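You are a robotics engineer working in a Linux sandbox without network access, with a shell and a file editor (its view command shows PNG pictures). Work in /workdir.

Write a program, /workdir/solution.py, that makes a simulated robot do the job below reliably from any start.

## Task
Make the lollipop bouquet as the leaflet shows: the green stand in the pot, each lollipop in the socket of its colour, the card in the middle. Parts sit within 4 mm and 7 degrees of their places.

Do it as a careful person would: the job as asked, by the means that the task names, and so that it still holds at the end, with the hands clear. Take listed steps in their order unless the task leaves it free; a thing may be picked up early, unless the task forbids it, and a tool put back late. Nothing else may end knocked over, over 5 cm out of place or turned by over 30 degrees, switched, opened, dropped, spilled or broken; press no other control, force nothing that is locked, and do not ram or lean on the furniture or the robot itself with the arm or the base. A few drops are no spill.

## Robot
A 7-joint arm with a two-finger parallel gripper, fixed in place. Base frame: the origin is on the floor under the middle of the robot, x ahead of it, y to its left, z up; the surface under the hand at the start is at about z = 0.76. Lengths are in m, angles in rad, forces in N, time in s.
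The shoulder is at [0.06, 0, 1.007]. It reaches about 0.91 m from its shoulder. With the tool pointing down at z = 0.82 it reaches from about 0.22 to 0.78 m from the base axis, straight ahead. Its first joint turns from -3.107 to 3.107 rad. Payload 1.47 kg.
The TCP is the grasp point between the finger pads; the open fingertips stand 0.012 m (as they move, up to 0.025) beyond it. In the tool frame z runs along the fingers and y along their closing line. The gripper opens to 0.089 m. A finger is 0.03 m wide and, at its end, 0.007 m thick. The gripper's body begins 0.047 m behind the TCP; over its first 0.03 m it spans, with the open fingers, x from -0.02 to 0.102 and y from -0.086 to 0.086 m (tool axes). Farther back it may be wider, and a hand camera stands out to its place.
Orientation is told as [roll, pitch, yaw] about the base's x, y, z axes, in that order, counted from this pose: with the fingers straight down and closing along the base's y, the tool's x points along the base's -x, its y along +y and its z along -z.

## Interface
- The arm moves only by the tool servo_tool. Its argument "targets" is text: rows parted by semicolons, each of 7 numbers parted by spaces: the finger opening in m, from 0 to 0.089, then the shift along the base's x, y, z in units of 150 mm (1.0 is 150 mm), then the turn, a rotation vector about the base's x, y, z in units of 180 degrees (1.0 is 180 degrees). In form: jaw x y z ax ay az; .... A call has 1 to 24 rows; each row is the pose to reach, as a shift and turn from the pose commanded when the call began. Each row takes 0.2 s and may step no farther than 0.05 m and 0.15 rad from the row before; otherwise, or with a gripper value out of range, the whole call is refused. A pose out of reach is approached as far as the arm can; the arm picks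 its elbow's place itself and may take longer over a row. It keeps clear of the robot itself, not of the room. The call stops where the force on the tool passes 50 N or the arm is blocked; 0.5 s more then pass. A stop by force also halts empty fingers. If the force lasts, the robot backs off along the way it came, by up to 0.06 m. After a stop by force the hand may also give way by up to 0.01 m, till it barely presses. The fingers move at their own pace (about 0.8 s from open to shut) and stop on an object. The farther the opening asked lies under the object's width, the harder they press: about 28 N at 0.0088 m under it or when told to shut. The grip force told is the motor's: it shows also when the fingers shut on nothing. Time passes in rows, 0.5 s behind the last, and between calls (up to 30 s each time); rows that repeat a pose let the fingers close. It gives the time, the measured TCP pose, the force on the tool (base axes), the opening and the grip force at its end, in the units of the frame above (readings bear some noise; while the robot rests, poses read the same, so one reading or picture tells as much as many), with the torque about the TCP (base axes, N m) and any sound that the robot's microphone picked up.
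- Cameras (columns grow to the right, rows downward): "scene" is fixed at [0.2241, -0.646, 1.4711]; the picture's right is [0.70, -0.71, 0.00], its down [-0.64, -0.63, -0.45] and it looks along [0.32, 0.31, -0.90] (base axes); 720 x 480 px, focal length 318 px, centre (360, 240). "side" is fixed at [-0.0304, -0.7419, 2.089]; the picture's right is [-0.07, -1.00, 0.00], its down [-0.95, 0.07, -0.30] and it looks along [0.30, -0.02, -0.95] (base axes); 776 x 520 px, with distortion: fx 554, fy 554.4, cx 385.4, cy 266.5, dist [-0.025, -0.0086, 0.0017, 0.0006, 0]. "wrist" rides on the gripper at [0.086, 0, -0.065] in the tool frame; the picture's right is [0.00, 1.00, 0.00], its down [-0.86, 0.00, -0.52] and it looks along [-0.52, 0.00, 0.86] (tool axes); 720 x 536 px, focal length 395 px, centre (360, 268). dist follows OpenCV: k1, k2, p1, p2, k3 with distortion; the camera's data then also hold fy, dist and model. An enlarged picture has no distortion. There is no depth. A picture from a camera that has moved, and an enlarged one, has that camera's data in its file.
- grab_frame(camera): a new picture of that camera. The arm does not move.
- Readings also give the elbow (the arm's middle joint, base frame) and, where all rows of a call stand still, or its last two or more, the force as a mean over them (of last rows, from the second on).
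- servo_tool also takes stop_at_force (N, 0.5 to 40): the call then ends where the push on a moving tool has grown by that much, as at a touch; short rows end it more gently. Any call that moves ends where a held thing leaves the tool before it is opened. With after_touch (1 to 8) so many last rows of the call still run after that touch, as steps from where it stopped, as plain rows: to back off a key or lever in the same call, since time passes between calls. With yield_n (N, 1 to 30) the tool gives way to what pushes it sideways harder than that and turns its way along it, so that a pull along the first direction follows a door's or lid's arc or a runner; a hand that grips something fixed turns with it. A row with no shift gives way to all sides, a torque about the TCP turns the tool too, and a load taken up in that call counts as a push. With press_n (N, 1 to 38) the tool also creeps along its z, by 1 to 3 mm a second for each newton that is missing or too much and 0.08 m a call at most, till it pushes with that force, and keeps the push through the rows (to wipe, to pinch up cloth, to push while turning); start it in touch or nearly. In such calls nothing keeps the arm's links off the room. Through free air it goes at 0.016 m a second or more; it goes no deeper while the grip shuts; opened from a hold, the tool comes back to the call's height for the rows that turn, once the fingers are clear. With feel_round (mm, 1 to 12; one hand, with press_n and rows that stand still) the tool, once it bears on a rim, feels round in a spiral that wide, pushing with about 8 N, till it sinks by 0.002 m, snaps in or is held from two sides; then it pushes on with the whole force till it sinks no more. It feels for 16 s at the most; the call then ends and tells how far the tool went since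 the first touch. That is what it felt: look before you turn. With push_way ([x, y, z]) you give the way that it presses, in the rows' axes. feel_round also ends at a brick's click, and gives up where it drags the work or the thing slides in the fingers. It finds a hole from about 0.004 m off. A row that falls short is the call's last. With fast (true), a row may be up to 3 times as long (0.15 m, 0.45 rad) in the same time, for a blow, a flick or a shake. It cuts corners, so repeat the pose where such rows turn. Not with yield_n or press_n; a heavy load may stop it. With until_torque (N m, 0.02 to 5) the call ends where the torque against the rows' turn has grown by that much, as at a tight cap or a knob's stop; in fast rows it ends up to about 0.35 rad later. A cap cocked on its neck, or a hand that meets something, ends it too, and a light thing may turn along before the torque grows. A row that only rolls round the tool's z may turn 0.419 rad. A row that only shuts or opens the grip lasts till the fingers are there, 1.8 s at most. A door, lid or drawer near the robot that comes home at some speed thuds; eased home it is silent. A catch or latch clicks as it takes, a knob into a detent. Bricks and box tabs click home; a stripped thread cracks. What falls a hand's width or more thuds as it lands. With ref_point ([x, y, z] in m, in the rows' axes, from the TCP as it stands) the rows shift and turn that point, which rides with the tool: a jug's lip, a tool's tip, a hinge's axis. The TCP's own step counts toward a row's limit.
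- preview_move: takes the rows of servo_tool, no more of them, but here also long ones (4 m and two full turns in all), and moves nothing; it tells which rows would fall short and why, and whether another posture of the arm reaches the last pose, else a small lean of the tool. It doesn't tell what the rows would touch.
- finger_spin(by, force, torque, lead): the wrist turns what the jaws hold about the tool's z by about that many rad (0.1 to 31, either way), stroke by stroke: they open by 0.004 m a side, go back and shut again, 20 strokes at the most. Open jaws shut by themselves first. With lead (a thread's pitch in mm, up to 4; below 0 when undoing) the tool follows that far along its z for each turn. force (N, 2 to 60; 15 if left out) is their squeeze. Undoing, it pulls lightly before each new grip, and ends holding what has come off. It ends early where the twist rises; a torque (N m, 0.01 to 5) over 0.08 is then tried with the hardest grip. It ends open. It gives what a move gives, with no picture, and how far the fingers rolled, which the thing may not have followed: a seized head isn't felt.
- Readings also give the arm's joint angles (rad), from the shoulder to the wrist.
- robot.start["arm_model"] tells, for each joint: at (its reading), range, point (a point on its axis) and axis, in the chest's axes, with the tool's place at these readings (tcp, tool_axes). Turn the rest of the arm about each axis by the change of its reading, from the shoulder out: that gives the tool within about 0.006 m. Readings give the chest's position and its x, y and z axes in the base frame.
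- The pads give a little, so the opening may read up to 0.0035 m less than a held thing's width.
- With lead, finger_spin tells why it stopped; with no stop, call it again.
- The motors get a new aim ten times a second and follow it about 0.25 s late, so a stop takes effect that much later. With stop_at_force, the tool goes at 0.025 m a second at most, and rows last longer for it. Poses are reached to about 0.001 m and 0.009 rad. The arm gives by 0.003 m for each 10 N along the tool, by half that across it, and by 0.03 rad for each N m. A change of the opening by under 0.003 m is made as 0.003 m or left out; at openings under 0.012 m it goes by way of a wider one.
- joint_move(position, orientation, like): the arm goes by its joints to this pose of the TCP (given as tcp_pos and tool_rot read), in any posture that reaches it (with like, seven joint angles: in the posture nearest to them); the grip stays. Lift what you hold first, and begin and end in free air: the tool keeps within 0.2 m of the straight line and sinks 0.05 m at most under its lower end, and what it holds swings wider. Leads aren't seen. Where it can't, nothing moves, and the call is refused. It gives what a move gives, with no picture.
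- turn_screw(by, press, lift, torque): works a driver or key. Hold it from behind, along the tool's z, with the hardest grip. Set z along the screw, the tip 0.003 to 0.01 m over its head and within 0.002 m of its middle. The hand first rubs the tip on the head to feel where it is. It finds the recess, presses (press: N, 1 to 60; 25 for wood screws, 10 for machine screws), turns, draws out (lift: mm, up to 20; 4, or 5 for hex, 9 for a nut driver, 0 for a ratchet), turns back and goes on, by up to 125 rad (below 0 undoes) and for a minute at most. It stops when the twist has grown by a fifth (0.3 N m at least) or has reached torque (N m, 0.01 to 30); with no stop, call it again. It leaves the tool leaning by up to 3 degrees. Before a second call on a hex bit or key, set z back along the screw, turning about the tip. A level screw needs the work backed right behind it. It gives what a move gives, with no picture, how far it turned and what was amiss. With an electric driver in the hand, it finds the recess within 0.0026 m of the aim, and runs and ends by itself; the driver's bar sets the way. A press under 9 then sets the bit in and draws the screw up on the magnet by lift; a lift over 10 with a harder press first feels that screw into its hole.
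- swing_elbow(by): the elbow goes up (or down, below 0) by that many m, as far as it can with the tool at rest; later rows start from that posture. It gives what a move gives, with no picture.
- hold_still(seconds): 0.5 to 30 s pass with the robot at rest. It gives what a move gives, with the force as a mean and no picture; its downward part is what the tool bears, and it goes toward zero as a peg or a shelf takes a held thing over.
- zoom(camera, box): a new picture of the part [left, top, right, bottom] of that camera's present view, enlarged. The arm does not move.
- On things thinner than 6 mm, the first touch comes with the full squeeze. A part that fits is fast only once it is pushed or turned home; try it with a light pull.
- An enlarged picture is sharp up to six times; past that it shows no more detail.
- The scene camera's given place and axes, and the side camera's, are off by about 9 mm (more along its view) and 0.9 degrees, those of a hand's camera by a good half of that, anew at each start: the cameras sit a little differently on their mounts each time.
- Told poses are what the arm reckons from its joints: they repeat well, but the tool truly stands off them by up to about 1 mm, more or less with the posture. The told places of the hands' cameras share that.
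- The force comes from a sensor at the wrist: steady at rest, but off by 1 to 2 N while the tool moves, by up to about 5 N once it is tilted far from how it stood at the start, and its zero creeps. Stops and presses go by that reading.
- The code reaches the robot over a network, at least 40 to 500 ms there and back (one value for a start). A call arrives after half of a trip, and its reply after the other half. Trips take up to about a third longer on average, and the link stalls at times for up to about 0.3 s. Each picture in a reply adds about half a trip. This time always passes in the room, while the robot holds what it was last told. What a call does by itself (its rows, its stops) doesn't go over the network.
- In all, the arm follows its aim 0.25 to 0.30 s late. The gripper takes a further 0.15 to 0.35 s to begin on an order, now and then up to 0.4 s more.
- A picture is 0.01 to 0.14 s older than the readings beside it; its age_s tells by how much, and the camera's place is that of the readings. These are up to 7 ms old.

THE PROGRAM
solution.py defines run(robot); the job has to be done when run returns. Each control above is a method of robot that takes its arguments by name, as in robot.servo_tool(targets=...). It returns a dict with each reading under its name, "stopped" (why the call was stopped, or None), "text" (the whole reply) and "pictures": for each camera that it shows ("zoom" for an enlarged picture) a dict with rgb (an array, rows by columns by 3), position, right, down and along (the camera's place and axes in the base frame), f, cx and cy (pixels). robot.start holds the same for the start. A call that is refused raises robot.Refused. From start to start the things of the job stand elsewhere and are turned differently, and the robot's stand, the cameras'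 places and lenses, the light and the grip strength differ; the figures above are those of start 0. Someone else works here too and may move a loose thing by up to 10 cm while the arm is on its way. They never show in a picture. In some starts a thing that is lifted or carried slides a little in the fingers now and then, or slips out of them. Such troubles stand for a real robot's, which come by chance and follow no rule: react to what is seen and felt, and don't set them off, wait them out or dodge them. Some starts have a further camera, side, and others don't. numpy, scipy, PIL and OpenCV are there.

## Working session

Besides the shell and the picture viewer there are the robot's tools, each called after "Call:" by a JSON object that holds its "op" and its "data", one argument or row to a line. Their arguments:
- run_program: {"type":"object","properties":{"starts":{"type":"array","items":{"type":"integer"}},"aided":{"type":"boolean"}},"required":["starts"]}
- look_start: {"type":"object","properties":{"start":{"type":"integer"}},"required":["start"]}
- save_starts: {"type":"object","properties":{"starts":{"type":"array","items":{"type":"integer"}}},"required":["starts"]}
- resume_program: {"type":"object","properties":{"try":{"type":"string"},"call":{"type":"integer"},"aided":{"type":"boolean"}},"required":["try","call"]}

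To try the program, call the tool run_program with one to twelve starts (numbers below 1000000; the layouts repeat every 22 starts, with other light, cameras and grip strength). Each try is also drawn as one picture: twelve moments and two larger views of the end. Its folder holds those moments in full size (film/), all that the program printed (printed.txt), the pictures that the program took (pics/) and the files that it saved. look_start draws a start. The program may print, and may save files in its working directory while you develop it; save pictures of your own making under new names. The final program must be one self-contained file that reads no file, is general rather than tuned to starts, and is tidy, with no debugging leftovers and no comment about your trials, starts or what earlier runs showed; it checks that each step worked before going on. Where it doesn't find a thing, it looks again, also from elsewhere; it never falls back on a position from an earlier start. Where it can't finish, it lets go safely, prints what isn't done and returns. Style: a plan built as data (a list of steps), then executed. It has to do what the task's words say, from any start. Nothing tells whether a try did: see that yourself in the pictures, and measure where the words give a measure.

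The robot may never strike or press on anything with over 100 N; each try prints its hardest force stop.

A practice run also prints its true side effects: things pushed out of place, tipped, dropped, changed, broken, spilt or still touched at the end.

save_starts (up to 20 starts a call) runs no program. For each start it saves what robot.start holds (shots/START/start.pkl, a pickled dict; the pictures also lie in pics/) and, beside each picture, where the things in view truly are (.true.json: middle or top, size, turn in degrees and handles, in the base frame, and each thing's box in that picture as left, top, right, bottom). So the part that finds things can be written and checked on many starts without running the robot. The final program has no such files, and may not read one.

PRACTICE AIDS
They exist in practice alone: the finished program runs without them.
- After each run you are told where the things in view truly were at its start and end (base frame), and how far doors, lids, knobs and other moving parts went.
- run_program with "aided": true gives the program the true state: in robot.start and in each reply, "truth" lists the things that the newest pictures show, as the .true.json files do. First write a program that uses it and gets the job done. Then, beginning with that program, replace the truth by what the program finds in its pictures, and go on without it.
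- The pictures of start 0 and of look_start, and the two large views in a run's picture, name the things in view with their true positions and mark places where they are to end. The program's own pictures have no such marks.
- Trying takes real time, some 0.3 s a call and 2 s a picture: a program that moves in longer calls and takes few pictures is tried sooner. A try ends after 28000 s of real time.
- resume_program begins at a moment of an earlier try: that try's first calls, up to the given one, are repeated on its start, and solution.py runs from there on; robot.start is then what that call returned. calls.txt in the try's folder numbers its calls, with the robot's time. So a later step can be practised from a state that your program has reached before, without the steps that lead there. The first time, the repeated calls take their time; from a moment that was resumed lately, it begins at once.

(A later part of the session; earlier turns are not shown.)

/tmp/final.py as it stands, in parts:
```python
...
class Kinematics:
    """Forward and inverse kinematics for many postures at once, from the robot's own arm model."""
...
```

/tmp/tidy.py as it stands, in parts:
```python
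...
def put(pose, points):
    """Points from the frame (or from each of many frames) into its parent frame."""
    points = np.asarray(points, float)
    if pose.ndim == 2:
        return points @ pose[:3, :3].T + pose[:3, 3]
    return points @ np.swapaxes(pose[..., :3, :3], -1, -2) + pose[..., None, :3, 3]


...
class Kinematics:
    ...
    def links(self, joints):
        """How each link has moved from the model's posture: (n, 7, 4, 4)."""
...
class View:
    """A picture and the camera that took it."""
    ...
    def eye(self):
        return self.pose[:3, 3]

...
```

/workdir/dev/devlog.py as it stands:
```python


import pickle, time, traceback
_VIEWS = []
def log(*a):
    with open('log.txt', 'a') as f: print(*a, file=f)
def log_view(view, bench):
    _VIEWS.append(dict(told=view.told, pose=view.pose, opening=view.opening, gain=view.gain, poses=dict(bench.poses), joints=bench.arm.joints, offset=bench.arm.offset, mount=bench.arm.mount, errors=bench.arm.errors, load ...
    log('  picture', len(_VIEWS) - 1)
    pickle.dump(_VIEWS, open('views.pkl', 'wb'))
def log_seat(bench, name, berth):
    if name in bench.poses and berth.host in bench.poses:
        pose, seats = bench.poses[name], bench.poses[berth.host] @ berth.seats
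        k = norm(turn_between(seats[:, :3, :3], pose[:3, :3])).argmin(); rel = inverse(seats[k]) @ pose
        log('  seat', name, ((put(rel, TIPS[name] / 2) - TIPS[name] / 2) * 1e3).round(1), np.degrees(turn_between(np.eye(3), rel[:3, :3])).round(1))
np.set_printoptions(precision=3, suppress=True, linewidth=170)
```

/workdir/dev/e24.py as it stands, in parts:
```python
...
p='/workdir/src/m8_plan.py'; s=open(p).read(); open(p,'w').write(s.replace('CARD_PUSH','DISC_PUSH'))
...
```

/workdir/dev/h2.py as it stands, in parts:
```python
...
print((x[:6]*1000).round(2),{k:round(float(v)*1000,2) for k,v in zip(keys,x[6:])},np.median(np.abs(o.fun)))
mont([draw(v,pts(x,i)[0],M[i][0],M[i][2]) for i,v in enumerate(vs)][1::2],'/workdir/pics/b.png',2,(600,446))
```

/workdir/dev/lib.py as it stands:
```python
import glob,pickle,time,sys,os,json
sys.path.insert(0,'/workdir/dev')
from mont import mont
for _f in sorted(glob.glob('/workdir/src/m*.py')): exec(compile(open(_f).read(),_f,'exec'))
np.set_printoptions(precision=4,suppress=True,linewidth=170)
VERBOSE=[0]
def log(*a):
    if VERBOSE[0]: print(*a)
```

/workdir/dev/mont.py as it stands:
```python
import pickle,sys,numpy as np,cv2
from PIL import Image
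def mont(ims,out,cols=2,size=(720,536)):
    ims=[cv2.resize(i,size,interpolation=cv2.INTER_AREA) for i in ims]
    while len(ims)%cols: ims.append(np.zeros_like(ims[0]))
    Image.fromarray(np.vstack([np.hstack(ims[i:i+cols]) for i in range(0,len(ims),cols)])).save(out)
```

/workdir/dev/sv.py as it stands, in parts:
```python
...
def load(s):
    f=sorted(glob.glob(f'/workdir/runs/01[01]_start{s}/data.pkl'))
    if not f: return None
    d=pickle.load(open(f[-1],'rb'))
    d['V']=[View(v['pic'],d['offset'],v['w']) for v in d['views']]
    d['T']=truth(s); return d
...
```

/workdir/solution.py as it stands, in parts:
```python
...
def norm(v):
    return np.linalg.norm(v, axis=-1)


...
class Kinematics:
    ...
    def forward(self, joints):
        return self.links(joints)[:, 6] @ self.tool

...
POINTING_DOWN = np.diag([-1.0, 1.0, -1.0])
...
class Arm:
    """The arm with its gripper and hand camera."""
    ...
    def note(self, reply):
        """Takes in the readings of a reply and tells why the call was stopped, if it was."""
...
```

View /workdir/pics/a.png

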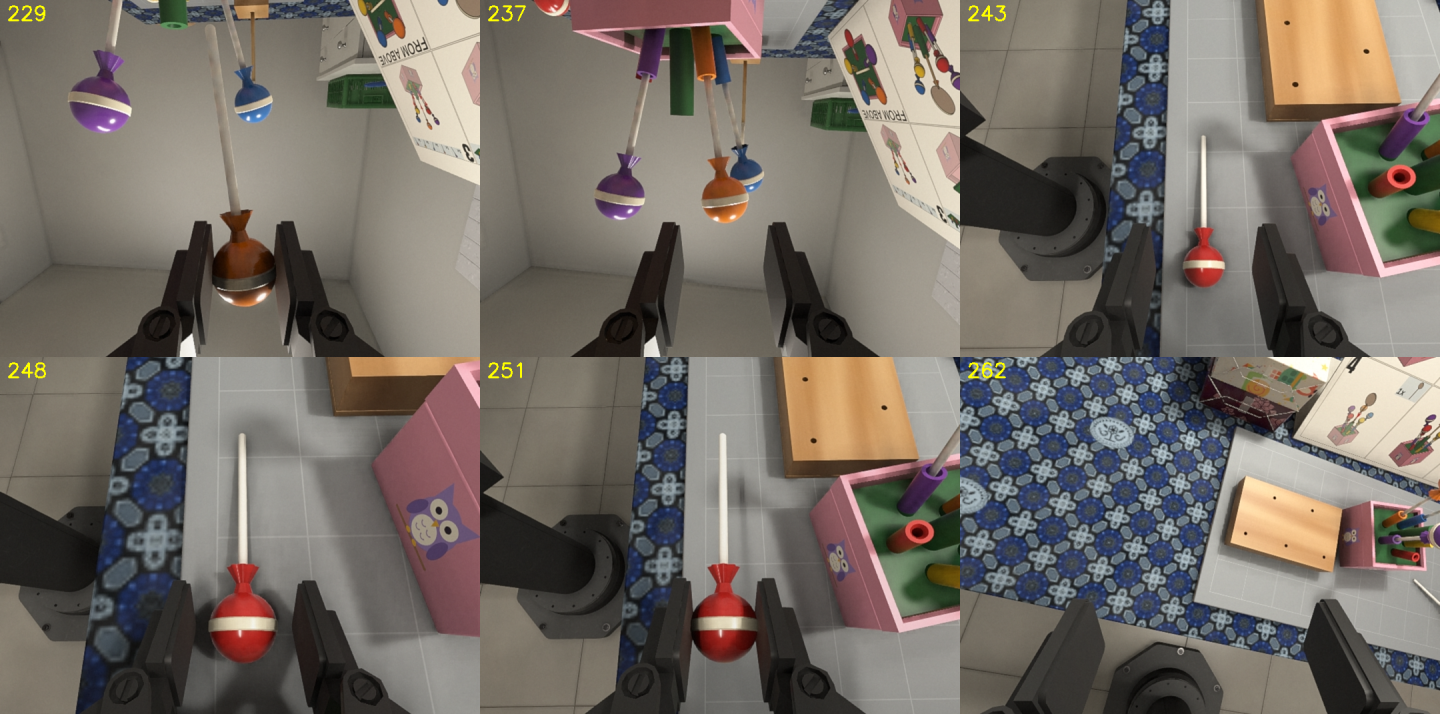

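Call:
{"op": "run_program", "data": {
  "starts": [12,17,20,21]
}}

```text
start 12: the program ran to its end; ended at 582 s after 413 calls; force stops 0; side effects: none; picture: runs/034_start12/film.png
truly, at the start (base frame, m): pink flower pot middle [0.227, -0.407, 0.802], turned 146.0 degrees; green stand middle [0.13, -0.502, 0.801], turned 62.0 degrees; red lollipop middle [0.607, -0.309, 0.774], turned 37.0 degrees; yellow lollipop middle [0.555, -0.395, 0.777], turned 54.0 degrees; blue lollipop middle [0.431, -0.196, 0.777], turned -67.0 degrees; orange lollipop middle [0.573, -0.155, 0.769], turned 88.0 degrees; purple lollipop middle [0.279, -0.485, 0.778], turned -9.0 degrees; round greeting card middle [0.202, -0.67, 0.867], turned -135.0 degrees; lollipop holder middle [0.463, -0.322, 0.784], turned -135.0 degrees
truly, at the end (base frame, m): pink flower pot middle [0.227, -0.407, 0.802], turned 146.0 degrees; green stand middle [0.228, -0.407, 0.851], turned -124.0 degrees; red lollipop middle [0.192, -0.383, 0.888], turned -167.0 degrees; yellow lollipop middle [0.194, -0.434, 0.888], turned 141.0 degrees; blue lollipop middle [0.242, -0.447, 0.888], turned -47.0 degrees; orange lollipop middle [0.27, -0.405, 0.888], turned -42.0 degrees; purple lollipop middle [0.24, -0.366, 0.888], turned -59.0 degrees; round greeting card middle [0.229, -0.407, 0.917], turned -89.0 degrees; grey work board middle [0.329, -0.456, 0.764], turned -135.0 degrees; lollipop holder middle [0.463, -0.322, 0.784], turned -135.0 degrees
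truly, parts that move: upper blank right front tab turns from 90 (shut) to 0 (open) degrees: -0 at the start, -0 to -0 on the way, -0 at the end; lower blank right front tab turns from 90 (shut) to 0 (open) degrees: -0 at the start, -0 to -0 on the way, -0 at the end; upper blank front wall turns from 90 (shut) to 0 (open) degrees: 0 at the start, 0 to 0 on the way, 0 at the end; lower blank front wall turns from 90 (shut) to 0 (open) degrees: 0 at the start, 0 to 0 on the way, 0 at the end
Trouble with the card in the middle: the robot refuses the move.
Trouble while looking around: the robot refuses the move.
Trouble with the card facing the red lollipop: the robot refuses the move.
Trouble while looking around: the robot refuses the move.
Trouble with the card facing the red lollipop: the robot refuses the move.
Trouble while looking around: the robot refuses the move.
Trouble with the card facing the red lollipop: the robot refuses the move.
Trouble while looking around: the robot refuses the move.
Trouble with the card facing the red lollipop: the robot refuses the move.
Trouble while looking around: the robot refuses the move.
Trouble with the card facing the red lollipop: the robot refuses the move.
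Trouble while looking around: the robot refuses the move.
Trouble with the card facing the red lollipop: the robot refuses the move.
Trouble while looking around: the robot refuses the move.
Trouble with the card facing the red lollipop: the robot refuses the move.
Trouble while looking around: the robot refuses the move.
Trouble with the card facing the red lollipop: the robot refuses the move.
Trouble while looking around: the robot refuses the move.
Trouble with the card facing the red lollipop: the robot refuses the move.
Trouble while looking around: the robot refuses the move.
Trouble with the card facing the red lollipop: the robot refuses the move.
Trouble while looking around: the robot refuses the move.
Trouble with the card facing the red lollipop: the robot refuses the move.
Trouble while looking around: the robot refuses the move.
Trouble with the card facing the red lollipop: the robot refuses the move.
Trouble while looking around: the robot refuses the move.
Not done: the card facing the red lollipop.

start 17: the program ran to its end; ended at 493 s after 277 calls; force stops 0; side effects: none; picture: runs/034_start17/film.png
truly, at the start (base frame, m): pink flower pot middle [0.192, -0.438, 0.802], turned 45.0 degrees; green stand middle [0.278, -0.323, 0.801], turned -55.0 degrees; red lollipop middle [0.319, -0.507, 0.778], turned -18.0 degrees; yellow lollipop middle [0.524, -0.381, 0.778], turned 145.0 degrees; blue lollipop middle [0.163, -0.559, 0.778], turned 75.0 degrees; orange lollipop middle [0.394, -0.449, 0.778], turned 49.0 degrees; purple lollipop middle [0.32, -0.413, 0.795], turned 177.0 degrees; round greeting card middle [0.167, -0.706, 0.867], turned -135.0 degrees; grey work board middle [0.294, -0.491, 0.764],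 turned -135.0 degrees; card holder middle [0.166, -0.704, 0.784], turned -135.0 degrees; lollipop holder middle [0.428, -0.357, 0.784], turned -135.0 degrees
truly, at the end (base frame, m): pink flower pot middle [0.192, -0.438, 0.802], turned 45.0 degrees; green stand middle [0.193, -0.438, 0.851], turned -135.0 degrees; red lollipop middle [0.163, -0.408, 0.888], turned -99.0 degrees; yellow lollipop middle [0.155, -0.458, 0.888], turned 62.0 degrees; blue lollipop middle [0.199, -0.481, 0.888], turned 55.0 degrees; orange lollipop middle [0.236, -0.445, 0.888], turned -68.0 degrees; purple lollipop middle [0.213, -0.4, 0.888], turned -159.0 degrees; round greeting card middle [0.193, -0.439, 0.917], turned -136.0 degrees; grey work board middle [0.294, -0.491, 0.764], turned -135.0 degrees; lollipop holder middle [0.428, -0.357, 0.784], turned -135.0 degrees
truly, parts that move: upper blank right front tab turns from 90 (shut) to 0 (open) degrees: -0 at the start, -0 to -0 on the way, -0 at the end
Trouble with the card in the middle: the robot refuses the move.
Trouble while looking around: the robot refuses the move.
The bouquet is done.

start 20: the program ran to its end; ended at 834 s after 369 calls; force stops 0; side effects: none; picture: runs/034_start20/film.png
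truly, at the start (base frame, m): pink flower pot middle [0.367, -0.521, 0.802], turned 56.0 degrees; green stand middle [0.195, -0.507, 0.801], turned -88.0 degrees; red lollipop middle [0.576, -0.38, 0.775], turned -16.0 degrees; yellow lollipop middle [0.503, -0.457, 0.778], turned -28.0 degrees; blue lollipop middle [0.563, -0.231, 0.769], turned -161.0 degrees; orange lollipop middle [0.228, -0.667, 0.778], turned 115.0 degrees; purple lollipop middle [0.373, -0.365, 0.778], turned -73.0 degrees; round greeting card middle [0.202, -0.741, 0.867], turned -135.0 degrees; grey work board middle [0.329, -0.527, 0.764], turned -135.0 degrees; card holder middle [0.202, -0.739, 0.784], turned -135.0 degrees
truly, at the end (base frame, m): pink flower pot middle [0.367, -0.521, 0.802], turned 56.0 degrees; green stand middle [0.368, -0.521, 0.851], turned -124.0 degrees; red lollipop middle [0.332, -0.497, 0.888], turned -114.0 degrees; yellow lollipop middle [0.334, -0.547, 0.888], turned 106.0 degrees; blue lollipop middle [0.383, -0.562, 0.888], turned -10.0 degrees; orange lollipop middle [0.411, -0.519, 0.888], turned -42.0 degrees; purple lollipop middle [0.38, -0.48, 0.888], turned -86.0 degrees; round greeting card middle [0.368, -0.521, 0.917], turned -124.0 degrees; grey work board middle [0.329, -0.527, 0.764], turned -135.0 degrees; lollipop holder middle [0.463, -0.392, 0.784], turned -135.0 degrees; leaflet middle [0.513, -0.725, 0.893], turned -132.0 degrees
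Trouble with the green stand in the pot: the stand left the fingers.
Trouble with the red lollipop in its socket: a move was stopped.
The bouquet is done.

start 21: the program ran to its end; ended at 509 s after 311 calls; force stops 0; side effects: none; picture: runs/034_start21/film.png
truly, at the start (base frame, m): pink flower pot middle [0.326, -0.541, 0.802], turned -108.0 degrees; green stand middle [0.128, -0.605, 0.801], turned 61.0 degrees; red lollipop middle [0.425, -0.238, 0.779], turned -85.0 degrees; yellow lollipop middle [0.36, -0.352, 0.778], turned 128.0 degrees; blue lollipop middle [0.433, -0.242, 0.776], turned -55.0 degrees; orange lollipop middle [0.592, -0.414, 0.776], turned -32.0 degrees; purple lollipop middle [0.232, -0.446, 0.774], turned -148.0 degrees; round greeting card middle [0.202, -0.741, 0.867], turned -135.0 degrees; grey work board middle [0.329, -0.527, 0.764], turned -135.0 degrees; card holder middle [0.202, -0.739, 0.784], turned -135.0 degrees
truly, at the end (base frame, m): pink flower pot middle [0.326, -0.541, 0.802], turned -108.0 degrees; green stand middle [0.326, -0.541, 0.851], turned -108.0 degrees; red lollipop middle [0.285, -0.528, 0.888], turned 83.0 degrees; yellow lollipop middle [0.3, -0.576, 0.888], turned 65.0 degrees; blue lollipop middle [0.351, -0.576, 0.888], turned 13.0 degrees; orange lollipop middle [0.367, -0.528, 0.888], turned -161.0 degrees; purple lollipop middle [0.326, -0.498, 0.888], turned 136.0 degrees; round greeting card middle [0.325, -0.542, 0.917], turned -108.0 degrees; grey work board middle [0.329, -0.527, 0.764], turned -135.0 degrees; lollipop holder middle [0.463, -0.392, 0.784], turned -135.0 degrees; leaflet middle [0.484, -0.753, 0.893], turned -135.0 degrees; card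 holder middle [0.202, -0.739, 0.784], turned -135.0 degrees
truly, parts that move: upper blank right front tab turns from 90 (shut) to 0 (open) degrees: -0 at the start, -0 to -0 on the way, -0 at the end; lower blank right front tab turns from 90 (shut) to 0 (open) degrees: -0 at the start, -0 to -0 on the way, -0 at the end
Trouble with the red lollipop in its socket: the robot refuses the move.
The bouquet is done.
```

```bash
cd /workdir; for s in 12 17 20 21; do echo == $s; grep -B3 "^refused" runs/034_start$s/log.txt | grep -v "^    \. \|^  " | cut -c1-250 | head -24; done; python3 - <<'E'
import pickle
st=pickle.load(open('/workdir/shots/12/start.pkl','rb'))
print({k:v for k,v in st.items() if k not in('pictures',)})
E
```

```text
== 12
route 8 [47. 47.] 0 0 2
jump off by 0.06 
refused it found no way there; nothing moved 2 [-1.484, -0.372, -0.117, 2.269, 0.527, 1.244, -0.778] [-1.175, -0.682, 0.0, 2.52, -0.0, 0.76, 0.0] [ 0.214 -0.369  1.08 ]
jump off by 0.04 
refused it found no way there; nothing moved 1 [-1.288, -0.527, -0.094, 2.396, 0.241, 0.997, -0.374] [-1.175, -0.682, 0.0, 2.52, -0.0, 0.76, 0.0] [ 0.214 -0.369  1.08 ]
jump off by 0.03 
refused it found no way there; nothing moved 0 [-1.203, -0.606, -0.07, 2.457, 0.099, 0.876, -0.169] [-1.175, -0.682, 0.0, 2.52, -0.0, 0.76, 0.0] [ 0.214 -0.369  1.08 ]
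--
jump off by 0.01 
jump off by 0.06 
refused it found no way there; nothing moved 2 [-1.499, -0.431, -0.124, 2.36, 0.511, 1.234, -0.798] [-1.176, -0.78, -0.008, 2.625, -0.001, 0.754, -0.008] [ 0.202 -0.347  1.062]
jump off by 0.04 
refused it found no way there; nothing moved 1 [-1.299, -0.606, -0.099, 2.494, 0.232, 0.986, -0.389] [-1.176, -0.78, -0.008, 2.625, -0.001, 0.754, -0.008] [ 0.202 -0.347  1.062]
refused it found no way there; nothing moved 0 [-1.299, -0.606, -0.099, 2.494, 0.232, 0.986, -0.389] [-1.237, -0.693, -0.053, 2.56, 0.115, 0.87, -0.199] [ 0.181 -0.351  1.044]
--
== turn -35.4 3.2 0 2.0
route 6 [43. 47.] 0 0.06 3
refused it found no way there; nothing moved 2 [-1.3, -0.606, -0.099, 2.494, 0.234, 0.986, -0.389] [-1.315, -0.694, -0.105, 2.547, 0.221, 1.023, -0.392] [ 0.155 -0.331  1.032]
refused it found no way there; nothing moved 1 [-1.3, -0.606, -0.099, 2.494, 0.234, 0.986, -0.389] [-1.307, -0.65, -0.102, 2.521, 0.227, 1.004, -0.39] [ 0.16  -0.342  1.032]
refused it found no way there; nothing moved 0 [-1.3, -0.606, -0.099, 2.494, 0.234, 0.986, -0.389] [-1.304, -0.628, -0.101, 2.507, 0.231, 0.995, -0.39] [ 0.162 -0.347  1.032]
--
<run_path>.Trouble: the robot refuses the move

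route 6 [43. 47.] 0 0.06 3
== 17
jump off by 0.01 
jump off by 0.01 
refused it found no way there; nothing moved 2 [-1.094, -0.325, -0.07, 2.063, -0.096, 1.649, 1.864] [-0.453, -0.74, 0.219, 2.543, -0.856, 1.675, 2.764] [ 0.204 -0.229  1.107]
jump off by 0.0 
refused it found no way there; nothing moved 1 [-0.778, -0.529, 0.079, 2.3, -0.475, 1.662, 2.314] [-0.453, -0.74, 0.219, 2.543, -0.856, 1.675, 2.764] [ 0.204 -0.229  1.107]
jump off by 0.01 
refused it found no way there; nothing moved 0 [-0.609, -0.628, 0.145, 2.417, -0.667, 1.672, 2.538] [-0.453, -0.74, 0.219, 2.543, -0.856, 1.675, 2.764] [ 0.204 -0.229  1.107]
--
route 8 [47. 47.] 0 0.06 3
jump off by 0.01 
refused it found no way there; nothing moved 2 [-1.707, -0.485, -0.267, 2.604, 1.005, 1.054, -0.944] [-1.276, -0.708, -0.008, 2.585, -0.001, 0.723, -0.009] [ 0.171 -0.376  1.063]
jump off by 0.04 
refused it found no way there; nothing moved 1 [-1.536, -0.595, -0.101, 2.594, 0.531, 0.899, -0.497] [-1.276, -0.708, -0.008, 2.585, -0.001, 0.723, -0.009] [ 0.171 -0.376  1.063]
refused it found no way there; nothing moved 0 [-1.536, -0.595, -0.101, 2.594, 0.531, 0.899, -0.497] [-1.406, -0.652, -0.055, 2.589, 0.265, 0.811, -0.253] [ 0.138 -0.371  1.027]
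== 20
== 21
route 3 [-51.  47.] 0.05 0.12 3
jump off by 0.01 
refused it found no way there; nothing moved 2 [-1.374, 0.367, -0.065, 1.7, 0.047, 1.36, 0.216] [-0.465, -0.769, 0.169, 2.581, -0.327, 0.713, 0.334] [ 0.421 -0.154  1.097]
jump off by 0.02 
refused it found no way there; nothing moved 1 [-0.897, -0.199, 0.033, 2.136, -0.148, 1.042, 0.281] [-0.465, -0.769, 0.169, 2.581, -0.327, 0.713, 0.334] [ 0.421 -0.154  1.097]
jump off by 0.01 
refused it found no way there; nothing moved 0 [-0.674, -0.483, 0.096, 2.358, -0.248, 0.88, 0.314] [-0.465, -0.769, 0.169, 2.581, -0.327, 0.713, 0.334] [ 0.421 -0.154  1.097]
{'stopped': None, 'text': 'time: 0.0\ntcp_pos: [0.4518, -0.0992, 1.0513]\ntool_rot: [0.0, 0.0, 0.0]\ncontact_force: [0.0, 0.0, 0.0]\nwrist_torque: [0.0, 0.0, 0.0]\nwidth: 0.0887\ngrip_force: 0.0\njoint angles: [-0.733, -0.283, 0.422, 2.063, 0.119, 1.339, 2.787]\nelbow: [0.0479, 0.0401, 1.3022]\nchest position: [-0.0, -0.0002, 1.007]\nchest axes: [[1.0, 0.0002, 0.0], [-0.0002, 1.0, 0.0], [0.0, 0.0, 1.0]]', 'time': 0.0, 'tcp_pos': [0.4518, -0.0992, 1.0513], 'tool_rot': [0.0, 0.0, 0.0], 'contact_force': [0.0, 0.0, 0.0], 'wrist_torque': [0.0, 0.0, 0.0], 'width': 0.0887, 'grip_force': 0.0, 'joint angles': [-0.733, -0.283, 0.422, 2.063, 0.119, 1.339, 2.787], 'elbow': [0.0479, 0.0401, 1.3022], 'chest position': [-0.0, -0.0002, 1.007], 'chest axes': [[1.0, 0.0002, 0.0], [-0.0002, 1.0, 0.0], [0.0, 0.0, 1.0]], 'arm_model': {'at': [-0.73391, -0.28292, 0.42237, 2.06246, 0.11851, 1.33919, 2.78799], 'range': [[-3.05433, 3.05433], [-2.02458, 2.05949], [-3.05433, 3.05433], [-0.05236, 3.15905], [-3.05433, 3.05433], [-1.65806, 3.10669], [-3.05433, 3.05433]], 'point': [[0.06, 0.0, 0.0], [0.06, 0.0, 0.0], [-0.0007, 0.0548, 0.2814], [0.0478, 0.0399, 0.2947], [0.3803, -0.0731, 0.2912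], [0.3803, -0.0731, 0.2912], [0.4517, -0.0994, 0.1943]], 'axis': [[0.0, 0.0, 1.0], [0.6697, 0.7426, 0.0], [-0.2073, 0.1869, 0.9603], [0.3186, 0.9409, -0.1144], [0.9132, -0.3371, -0.229], [0.3464, 0.9381, 0.0006], [0.0008, 0.0004, -1.0]], 'slides': [False, False, False, False, False, False, False], 'tcp': [0.4518, -0.0993, 0.0445], 'tool_axes': [[-1.0, 0.0001, -0.0008], [0.0001, 1.0, 0.0004], [0.0008, 0.0004, -1.0]]}}
```

```bash
cd /workdir; cat > dev/probe_ref.py <<'E'

def run(robot):
    arm = Arm(robot); k = arm.kinematics
    rng = np.random.default_rng(int(abs(robot.start['tcp_pos'][0])*1e4))
    out = []
    home = np.array([-0.6, -0.1, 0, 1.9, 0, 1.3, 0])
    def go(q):
        pose = k.forward(q)[0]
        rpy = Rotation.from_matrix(pose[:3, :3] @ POINTING_DOWN).as_euler("xyz")
        try:
            r = robot.joint_move(position=pose[:3, 3].tolist(), orientation=rpy.tolist(), like=list(map(float, q)))
            arm.note(r); return True
        except robot.Refused as e:
            return False
    go(home)
    n = 0
    while n < 220:
        q = rng.uniform([-2.0, -0.8, -0.9, 1.2, -2.0, -0.6, -2.9], [0.8, 0.2, 0.9, 2.68, 2.0, 2.6, 2.9])
        pose = k.forward(q)[0]
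        if pose[2, 3] < 0.97 or pose[2, 2] > -0.2 or norm(pose[:2, 3] - k.shoulder[:2]) < 0.25 or pose[2, 3] > 1.3: continue
        if norm(pose[:2, 3]) > 0.55: continue
        mid = (arm.joints + q) / 2
        before = arm.joints.copy()
        ok = go(q)
        out.append((before, q, ok, arm.joints.copy())); n += 1
        pickle.dump(out, open('probe.pkl', 'wb'))
E
cat src/m*.py dev/devlog.py dev/probe_ref.py > solution.py
```

```text
(no output)
```

Call:
{"op": "run_program", "data": {
  "starts": [12,9]
}}

```text
start 12: the program ran to its end; ended at 734 s after 221 calls; force stops 0; side effects: none; picture: runs/035_start12/film.png
truly, at the start (base frame, m): pink flower pot middle [0.227, -0.407, 0.802], turned 146.0 degrees; green stand middle [0.13, -0.502, 0.801], turned 62.0 degrees; red lollipop middle [0.607, -0.309, 0.774], turned 37.0 degrees; yellow lollipop middle [0.555, -0.395, 0.777], turned 54.0 degrees; blue lollipop middle [0.431, -0.196, 0.777], turned -67.0 degrees; orange lollipop middle [0.573, -0.155, 0.769], turned 88.0 degrees; purple lollipop middle [0.279, -0.485, 0.778], turned -9.0 degrees; round greeting card middle [0.202, -0.67, 0.867], turned -135.0 degrees; lollipop holder middle [0.463, -0.322, 0.784], turned -135.0 degrees
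truly, at the end (base frame, m): pink flower pot middle [0.227, -0.407, 0.802], turned 146.0 degrees; green stand middle [0.13, -0.502, 0.801], turned 62.0 degrees; red lollipop middle [0.607, -0.309, 0.774], turned 37.0 degrees; yellow lollipop middle [0.555, -0.395, 0.777], turned 54.0 degrees; blue lollipop middle [0.431, -0.196, 0.777], turned -67.0 degrees; orange lollipop middle [0.573, -0.155, 0.769], turned 88.0 degrees; purple lollipop middle [0.279, -0.485, 0.778], turned -9.0 degrees; round greeting card middle [0.202, -0.67, 0.867], turned -135.0 degrees; lollipop holder middle [0.463, -0.322, 0.784], turned -135.0 degrees

start 9: the program ran to its end; ended at 767 s after 221 calls; force stops 0; side effects: none; picture: runs/035_start9/film.png
truly, at the start (base frame, m): pink flower pot middle [0.496, 0.197, 0.802], turned 146.0 degrees; green stand middle [0.656, 0.112, 0.801], turned -33.0 degrees; red lollipop middle [0.396, 0.121, 0.774], turned 70.0 degrees; yellow lollipop middle [0.378, 0.222, 0.788], turned -131.0 degrees; blue lollipop middle [0.526, 0.431, 0.794], turned 15.0 degrees; orange lollipop middle [0.331, 0.237, 0.778], turned 52.0 degrees; purple lollipop middle [0.338, 0.499, 0.769], turned -28.0 degrees; round greeting card middle [0.741, 0.061, 0.867], turned -45.0 degrees; lollipop holder middle [0.392, 0.322, 0.784], turned -45.0 degrees; grey work board middle [0.527, 0.187, 0.764], turned -45.0 degrees
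truly, at the end (base frame, m): pink flower pot middle [0.496, 0.197, 0.802], turned 146.0 degrees; green stand middle [0.656, 0.112, 0.801], turned -33.0 degrees; red lollipop middle [0.396, 0.121, 0.774], turned 70.0 degrees; yellow lollipop middle [0.378, 0.222, 0.788], turned -131.0 degrees; blue lollipop middle [0.526, 0.431, 0.794], turned 15.0 degrees; orange lollipop middle [0.331, 0.237, 0.778], turned 52.0 degrees; purple lollipop middle [0.338, 0.499, 0.769], turned -28.0 degrees; round greeting card middle [0.741, 0.061, 0.867], turned -45.0 degrees
```

```bash
cd /workdir; python3 dev/final.py /workdir/solution.py >/dev/null; cat > dev/s2.py <<'E'
import sys; sys.path.insert(0,'/workdir/dev')
from lib import *
from PIL import Image, ImageDraw
im=Image.new('RGB',(1400,700),'white'); d=ImageDraw.Draw(im)
for s in (12,9):
    k=Kinematics(pickle.load(open(f'/workdir/shots/{s}/start.pkl','rb')))
    P=pickle.load(open(f'/workdir/runs/035_start{s}/probe.pkl','rb'))
    print(s,sum(not p[2] for p in P), 'off',sum(np.abs(p[3]-p[1]).max()>0.3 and p[2] for p in P))
    for b,q,ok,a in P:
        pose=k.forward(q)[0]
        if not ok: print(q.round(2),pose[:3,3].round(2))
        c='red' if not ok else ('green' if np.abs(a-q).max()<0.3 else 'blue')
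        x,y=50+(q[1]+0.8)*600,650-(q[3]-1.2)*400; d.ellipse((x-3,y-3,x+3,y+3),fill=c)
        x,y=750+(q[1]+0.8)*600,650-(q[0]+2)*200; d.ellipse((x-3,y-3,x+3,y+3),fill=c)
im.save('/workdir/pics/a.png')
E
python3 dev/s2.py
```

```text
12 20 off 1
[-0.98 -0.74 -0.86  2.13 -0.29  0.64  0.66] [-0.15 -0.46  1.22]
[-0.49 -0.75 -0.1   2.67  1.84 -0.03  0.43] [ 0.36 -0.29  1.1 ]
[-1.95 -0.59 -0.74  1.25 -0.5   2.28 -0.11] [-0.22  0.11  1.3 ]
[-1.34 -0.77 -0.66  2.65  0.27 -0.09 -1.47] [-0.16 -0.42  1.16]
[-1.43 -0.42 -0.86  2.19 -1.08  1.42  2.8 ] [-0.36 -0.16  1.05]
[-1.71 -0.6  -0.42  2.49  1.68 -0.38  1.62] [-0.31 -0.28  1.11]
[-1.46 -0.8   0.15  2.65  1.25  0.29  1.51] [ 0.16 -0.41  1.15]
[ 0.03 -0.72  0.86  1.75 -0.32  1.61 -2.57] [0.26 0.28 1.28]
[-1.38 -0.46 -0.56  2.62  0.02  0.19  2.73] [-0.09 -0.45  1.02]
[-0.74 -0.73  0.48  2.67 -1.5   0.06  1.34] [ 0.49 -0.08  1.07]
[-1.1  -0.69 -0.65  2.51 -0.84  1.77 -2.05] [-0.15 -0.18  0.98]
[ 0.53 -0.71  0.8   2.34  1.48  1.16 -1.73] [-0.05  0.48  1.11]
[-0.45 -0.43 -0.36  1.82  0.45  1.42  1.64] [ 0.39 -0.23  1.25]
[-1.26 -0.76 -0.08  2.63 -1.7   0.43 -1.65] [ 0.13 -0.43  1.16]
[-1.4  -0.72  0.06  2.44  0.73  1.11 -2.07] [ 0.26 -0.32  1.12]
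[-1.59 -0.37 -0.83  2.07 -1.54  1.82  2.54] [-0.41  0.    1.21]
[-1.57 -0.47 -0.89  1.22 -0.56  2.55  1.53] [-0.2   0.05  1.28]
[ 0.62 -0.67  0.86  2.2   0.93  2.44  2.66] [-0.16  0.16  1.1 ]
[-1.31 -0.55 -0.82  2.38 -1.43  0.08  2.06] [-0.18 -0.46  1.15]
[-1.44 -0.78 -0.4   2.57 -0.29  0.06 -0.36] [-0.06 -0.44  1.23]
9 28 off 0
[-0.99 -0.78  0.1   2.31  0.27  1.05 -0.97] [ 0.33 -0.26  1.17]
[-1.46 -0.79 -0.57  2.3  -1.32  0.68  1.45] [-0.27 -0.35  1.24]
[-1.99 -0.6  -0.73  2.46 -0.25 -0.07  0.92] [-0.42 -0.21  1.21]
[ 0.49 -0.3   0.86  1.3   0.69  2.02  0.65] [-0.09  0.36  1.29]
[-1.61 -0.63 -0.9   2.3  -0.62  0.8   2.45] [-0.35 -0.23  1.06]
[-1.5  -0.45 -0.61  1.66 -0.24  1.79  0.75] [-0.2  -0.24  1.21]
[-1.72 -0.69 -0.64  2.3  -1.41  1.97  2.75] [-0.33  0.05  1.16]
[-0.59 -0.69  0.89  2.17  1.44  2.44 -2.02] [0.12 0.35 1.17]
[-1.05 -0.78 -0.66  2.37 -1.62  2.03 -1.55] [-0.3  -0.18  1.18]
[-1.63 -0.7  -0.28  2.18 -1.44  1.51  2.04] [-0.3  -0.19  1.3 ]
[-1.24 -0.59 -0.85  2.41  0.7   1.36 -2.42] [ 0.05 -0.34  1.08]
[ 0.37 -0.26  0.65  2.2   1.14  1.92 -1.61] [0.   0.37 1.1 ]
[-0.52 -0.78  0.25  2.66  0.6   0.76  2.05] [ 0.44 -0.06  1.04]
[-1.76 -0.6  -0.51  2.3  -1.11  1.51  1.14] [-0.33 -0.11  1.11]
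[-0.65 -0.72  0.25  1.81  0.34  1.9  -2.67] [0.32 0.01 1.25]
[-1.6  -0.58 -0.81  2.27 -1.69  0.79  0.85] [-0.43 -0.23  1.16]
[-1.13 -0.58 -0.81  2.31  0.25  1.55 -0.82] [ 0.03 -0.28  1.03]
[ 0.41 -0.47  0.64  2.57  1.32  1.75 -0.95] [-0.02  0.35  1.02]
[-1.04 -0.69 -0.51  2.12  0.89  1.69  2.88] [ 0.21 -0.25  1.27]
[-1.97 -0.75 -0.56  2.58 -0.7   0.13  1.74] [-0.3  -0.28  1.17]
[-1.68 -0.46 -0.58  2.14  0.54  1.82  1.56] [-0.01 -0.27  1.12]
[-0.77 -0.75  0.39  2.59  0.18  0.44  2.43] [ 0.46 -0.17  1.12]
[-1.55 -0.34 -0.9   2.27  0.63 -0.11 -1.67] [-0.44 -0.31  1.16]
[-1.6  -0.56 -0.85  2.49 -1.31  0.18 -2.64] [-0.29 -0.35  1.07]
[ 0.07 -0.67  0.63  2.31 -0.93  0.3  -2.54] [0.42 0.35 1.24]
[-1.85 -0.47 -0.77  2.35  1.22  0.94 -1.51] [-0.26 -0.34  1.14]
[-1.64 -0.58 -0.8   2.28  0.67  0.57 -0.51] [-0.31 -0.34  1.16]
[-1.85 -0.38 -0.87  2.17 -0.1   0.02 -0.17] [-0.49 -0.21  1.23]
```

View /workdir/pics/a.png

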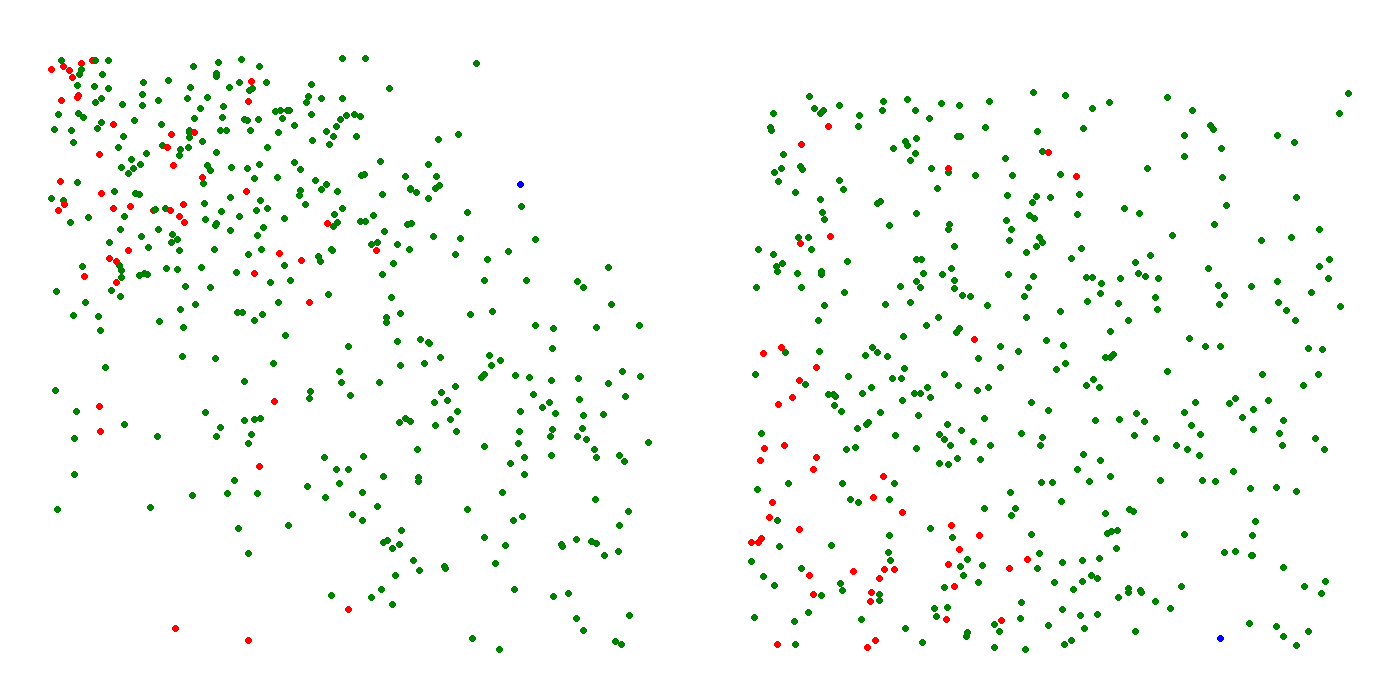

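```bash
cd /workdir; cat > dev/s3.py <<'E'
import sys; sys.path.insert(0,'/workdir/dev')
from lib import *
from PIL import Image, ImageDraw
im=Image.new('RGB',(1400,700),'white'); d=ImageDraw.Draw(im)
extra=[([-1.175,-0.682,0,2.52,0,0.76,0],0),([-1.203,-0.606,-0.07,2.457,0.099,0.876,-0.169],1),([-1.304,-0.628,-0.101,2.507,0.231,0.995,-0.39],0),([-1.3,-0.606,-0.099,2.494,0.234,0.986,-0.389],1),([-0.453,-0.74,0.219,2.543,-0.856,1.675,2.764],0),([-0.609,-0.628,0.145,2.417,-0.667,1.672,2.538],1),([-1.536,-0.595,-0.101,2.594,0.531,0.899,-0.497],1),([-1.406,-0.652,-0.055,2.589,0.265,0.811,-0.253],0),([-0.465,-0.769,0.169,2.581,-0.327,0.713,0.334],0)]
for j,s in enumerate((12,9)):
    k=Kinematics(pickle.load(open(f'/workdir/shots/{s}/start.pkl','rb')))
    P=[(q,ok) for b,q,ok,a in pickle.load(open(f'/workdir/runs/035_start{s}/probe.pkl','rb'))]
    if s==12: P+=[(np.array(q),ok) for q,ok in extra]
    for q,ok in P:
        L=k.links(q)[0]
        e=put(L[2],k.points[3]); 
        c='green' if ok else 'red'
        x,y=350+700*j-e[1]*1200,350-e[0]*1200; d.ellipse((x-3,y-3,x+3,y+3),fill=c)
    x,y=350+700*j,350-0.06*1200; d.ellipse((x-6,y-6,x+6,y+6),outline='black')
im.save('/workdir/pics/b.png')
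E
python3 dev/s3.py
```

```text
(no output)
```

View /workdir/pics/b.png

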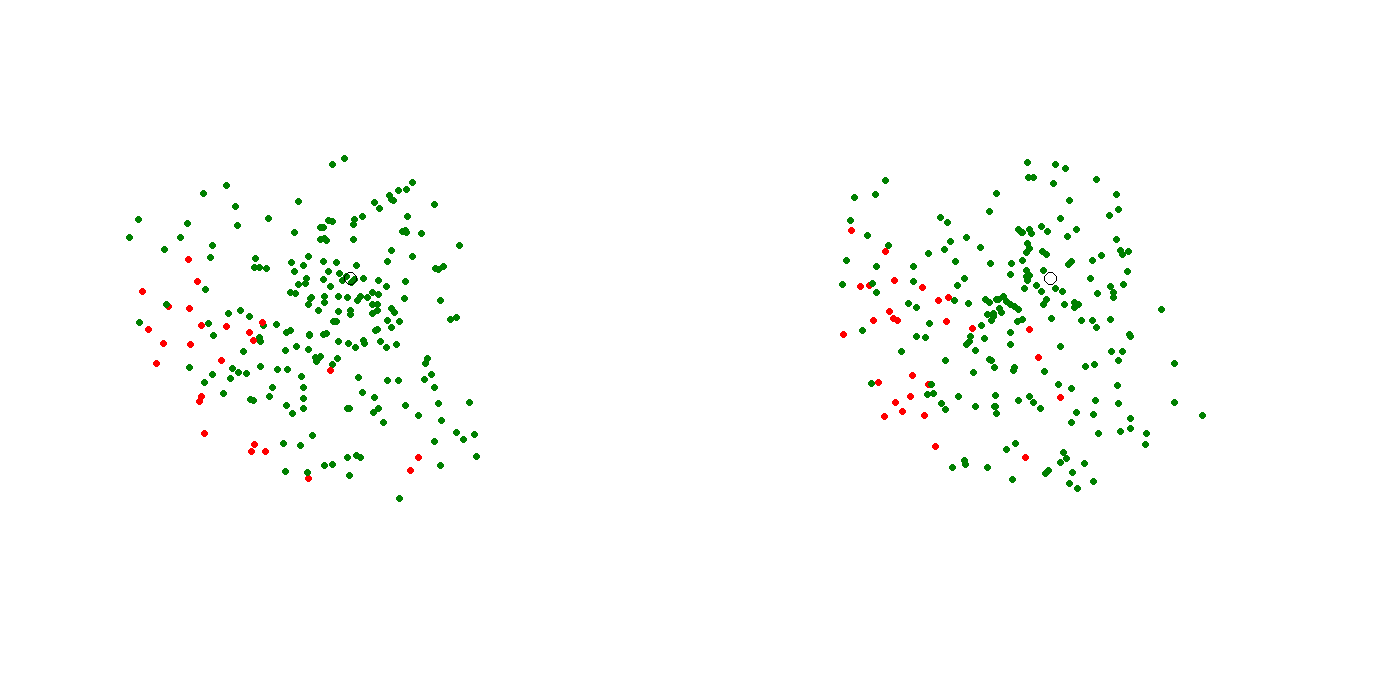

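```bash
cd /workdir; cat > dev/s4.py <<'E'
import sys; sys.path.insert(0,'/workdir/dev')
from lib import *
st=pickle.load(open('/workdir/shots/16/start.pkl','rb'))
v=View(st['pictures']['scene'])
for px in [(620,385),(537,312)]:
    d=v.pose[:3,:3]@np.r_[(np.array(px)-v.centre)/v.focal,1]
    print(px, v.eye+d*(0.745-v.eye[2])/d[2])
extra=[([-1.175,-0.682,0,2.52,0,0.76,0],0),([-1.203,-0.606,-0.07,2.457,0.099,0.876,-0.169],1),([-1.304,-0.628,-0.101,2.507,0.231,0.995,-0.39],0),([-1.3,-0.606,-0.099,2.494,0.234,0.986,-0.389],1),([-0.453,-0.74,0.219,2.543,-0.856,1.675,2.764],0),([-0.609,-0.628,0.145,2.417,-0.667,1.672,2.538],1),([-1.536,-0.595,-0.101,2.594,0.531,0.899,-0.497],1),([-1.406,-0.652,-0.055,2.589,0.265,0.811,-0.253],0),([-0.465,-0.769,0.169,2.581,-0.327,0.713,0.334],0)]
k=Kinematics(pickle.load(open(f'/workdir/shots/12/start.pkl','rb')))
for q,ok in extra:
    L=k.links(q)[0]; print(ok,put(L[2],k.points[3]).round(3),put(L[1],k.points[2]).round(3))
for s in (12,9):
    k=Kinematics(pickle.load(open(f'/workdir/shots/{s}/start.pkl','rb')))
    P=pickle.load(open(f'/workdir/runs/035_start{s}/probe.pkl','rb'))
    for b,q,ok,a in P:
        pose=k.forward(q)[0]
        if not ok and np.abs(q-b)[:4].max()<1.3: print(s,b.round(2),q.round(2),pose[:3,3].round(2))
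E
python3 dev/s4.py
```

```text
(620, 385) [-0.0821  0.1446  0.745 ]
(537, 312) [ 0.085 -0.016  0.745]
0 [0.004 0.133 1.268] [-0.011  0.17   1.235]
1 [0.012 0.114 1.278] [-0.     0.156  1.248]
0 [0.021 0.124 1.275] [0.015 0.166 1.244]
1 [0.022 0.118 1.278] [0.015 0.161 1.248]
0 [-0.079  0.08   1.258] [-0.118  0.086  1.223]
1 [-0.042  0.08   1.275] [-0.081  0.098  1.244]
1 [0.05  0.121 1.279] [0.054 0.164 1.25 ]
0 [0.035 0.134 1.272] [0.031 0.175 1.24 ]
0 [-0.085  0.082  1.254] [-0.122  0.091  1.218]
12 [-1.52 -0.77  0.75  2.34  1.18  0.17  0.09] [-0.49 -0.75 -0.1   2.67  1.84 -0.03  0.43] [ 0.36 -0.29  1.1 ]
12 [-1.78 -0.24  0.46  2.42  1.36 -0.46 -2.29] [-1.95 -0.59 -0.74  1.25 -0.5   2.28 -0.11] [-0.22  0.11  1.3 ]
12 [-0.48 -0.69 -0.38  2.16  0.18  1.05 -1.03] [-1.71 -0.6  -0.42  2.49  1.68 -0.38  1.62] [-0.31 -0.28  1.11]
12 [-0.48 -0.69 -0.38  2.16  0.18  1.05 -1.03] [-1.46 -0.8   0.15  2.65  1.25  0.29  1.51] [ 0.16 -0.41  1.15]
12 [ 0.27 -0.01 -0.32  1.53 -0.89  1.96 -1.7 ] [ 0.03 -0.72  0.86  1.75 -0.32  1.61 -2.57] [0.26 0.28 1.28]
12 [-0.97  0.09  0.65  1.82 -0.47  1.5   2.88] [-0.74 -0.73  0.48  2.67 -1.5   0.06  1.34] [ 0.49 -0.08  1.07]
12 [ 0.66 -0.75  0.55  2.27  1.15  1.56 -1.48] [-0.45 -0.43 -0.36  1.82  0.45  1.42  1.64] [ 0.39 -0.23  1.25]
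12 [-0.72 -0.3   0.39  1.66  0.58  1.93 -2.24] [-1.4  -0.72  0.06  2.44  0.73  1.11 -2.07] [ 0.26 -0.32  1.12]
12 [-1.3  -0.16 -0.38  2.23  0.48  1.    1.05] [-1.59 -0.37 -0.83  2.07 -1.54  1.82  2.54] [-0.41  0.    1.21]
12 [-0.68 -0.55 -0.58  1.59 -1.01  2.26  1.16] [-1.57 -0.47 -0.89  1.22 -0.56  2.55  1.53] [-0.2   0.05  1.28]
12 [ 0.6  -0.62  0.02  2.57 -1.63 -0.32 -0.69] [ 0.62 -0.67  0.86  2.2   0.93  2.44  2.66] [-0.16  0.16  1.1 ]
9 [-1.34 -0.74  0.63  2.6  -0.81  0.31 -1.09] [-0.99 -0.78  0.1   2.31  0.27  1.05 -0.97] [ 0.33 -0.26  1.17]
9 [-0.83 -0.41  0.16  2.16 -0.75  0.99  1.38] [-1.46 -0.79 -0.57  2.3  -1.32  0.68  1.45] [-0.27 -0.35  1.24]
9 [-0.52  0.13 -0.28  1.87 -0.09  1.86 -0.05] [ 0.49 -0.3   0.86  1.3   0.69  2.02  0.65] [-0.09  0.36  1.29]
9 [-1.81 -0.49 -0.02  2.14 -1.92 -0.52 -2.47] [-1.5  -0.45 -0.61  1.66 -0.24  1.79  0.75] [-0.2  -0.24  1.21]
9 [ 0.62 -0.06 -0.    2.05  0.85  2.21 -0.65] [-0.59 -0.69  0.89  2.17  1.44  2.44 -2.02] [0.12 0.35 1.17]
9 [-1.17 -0.56  0.53  2.53  0.55  0.72  2.57] [-1.05 -0.78 -0.66  2.37 -1.62  2.03 -1.55] [-0.3  -0.18  1.18]
9 [-1.17 -0.56  0.53  2.53  0.55  0.72  2.57] [-1.63 -0.7  -0.28  2.18 -1.44  1.51  2.04] [-0.3  -0.19  1.3 ]
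9 [ 0.03  0.14 -0.2   1.69 -0.58  2.38  2.43] [-0.52 -0.78  0.25  2.66  0.6   0.76  2.05] [ 0.44 -0.06  1.04]
9 [-1.92 -0.39 -0.07  2.51  1.96  0.51  1.54] [-1.76 -0.6  -0.51  2.3  -1.11  1.51  1.14] [-0.33 -0.11  1.11]
9 [ 0.01 -0.24 -0.4   1.35  0.17  2.11 -2.35] [-0.65 -0.72  0.25  1.81  0.34  1.9  -2.67] [0.32 0.01 1.25]
9 [-1.61 -0.44 -0.56  2.07  0.87  1.76  2.4 ] [-1.6  -0.58 -0.81  2.27 -1.69  0.79  0.85] [-0.43 -0.23  1.16]
9 [-0.71 -0.66 -0.05  2.4  -0.38  0.13 -1.32] [-1.13 -0.58 -0.81  2.31  0.25  1.55 -0.82] [ 0.03 -0.28  1.03]
9 [-0.18 -0.52 -0.88  1.75  0.04  1.86  0.56] [-1.04 -0.69 -0.51  2.12  0.89  1.69  2.88] [ 0.21 -0.25  1.27]
9 [-0.92 -0.32 -0.34  2.52 -1.26 -0.55  2.18] [-1.68 -0.46 -0.58  2.14  0.54  1.82  1.56] [-0.01 -0.27  1.12]
9 [-1.61  0.17 -0.41  1.83 -0.75  1.96  2.77] [-0.77 -0.75  0.39  2.59  0.18  0.44  2.43] [ 0.46 -0.17  1.12]
9 [-0.47 -0.38 -0.67  2.35  1.91  0.12  2.5 ] [-1.55 -0.34 -0.9   2.27  0.63 -0.11 -1.67] [-0.44 -0.31  1.16]
9 [-0.8  -0.55  0.36  2.47  1.27  1.13 -1.85] [-1.85 -0.38 -0.87  2.17 -0.1   0.02 -0.17] [-0.49 -0.21  1.23]
```

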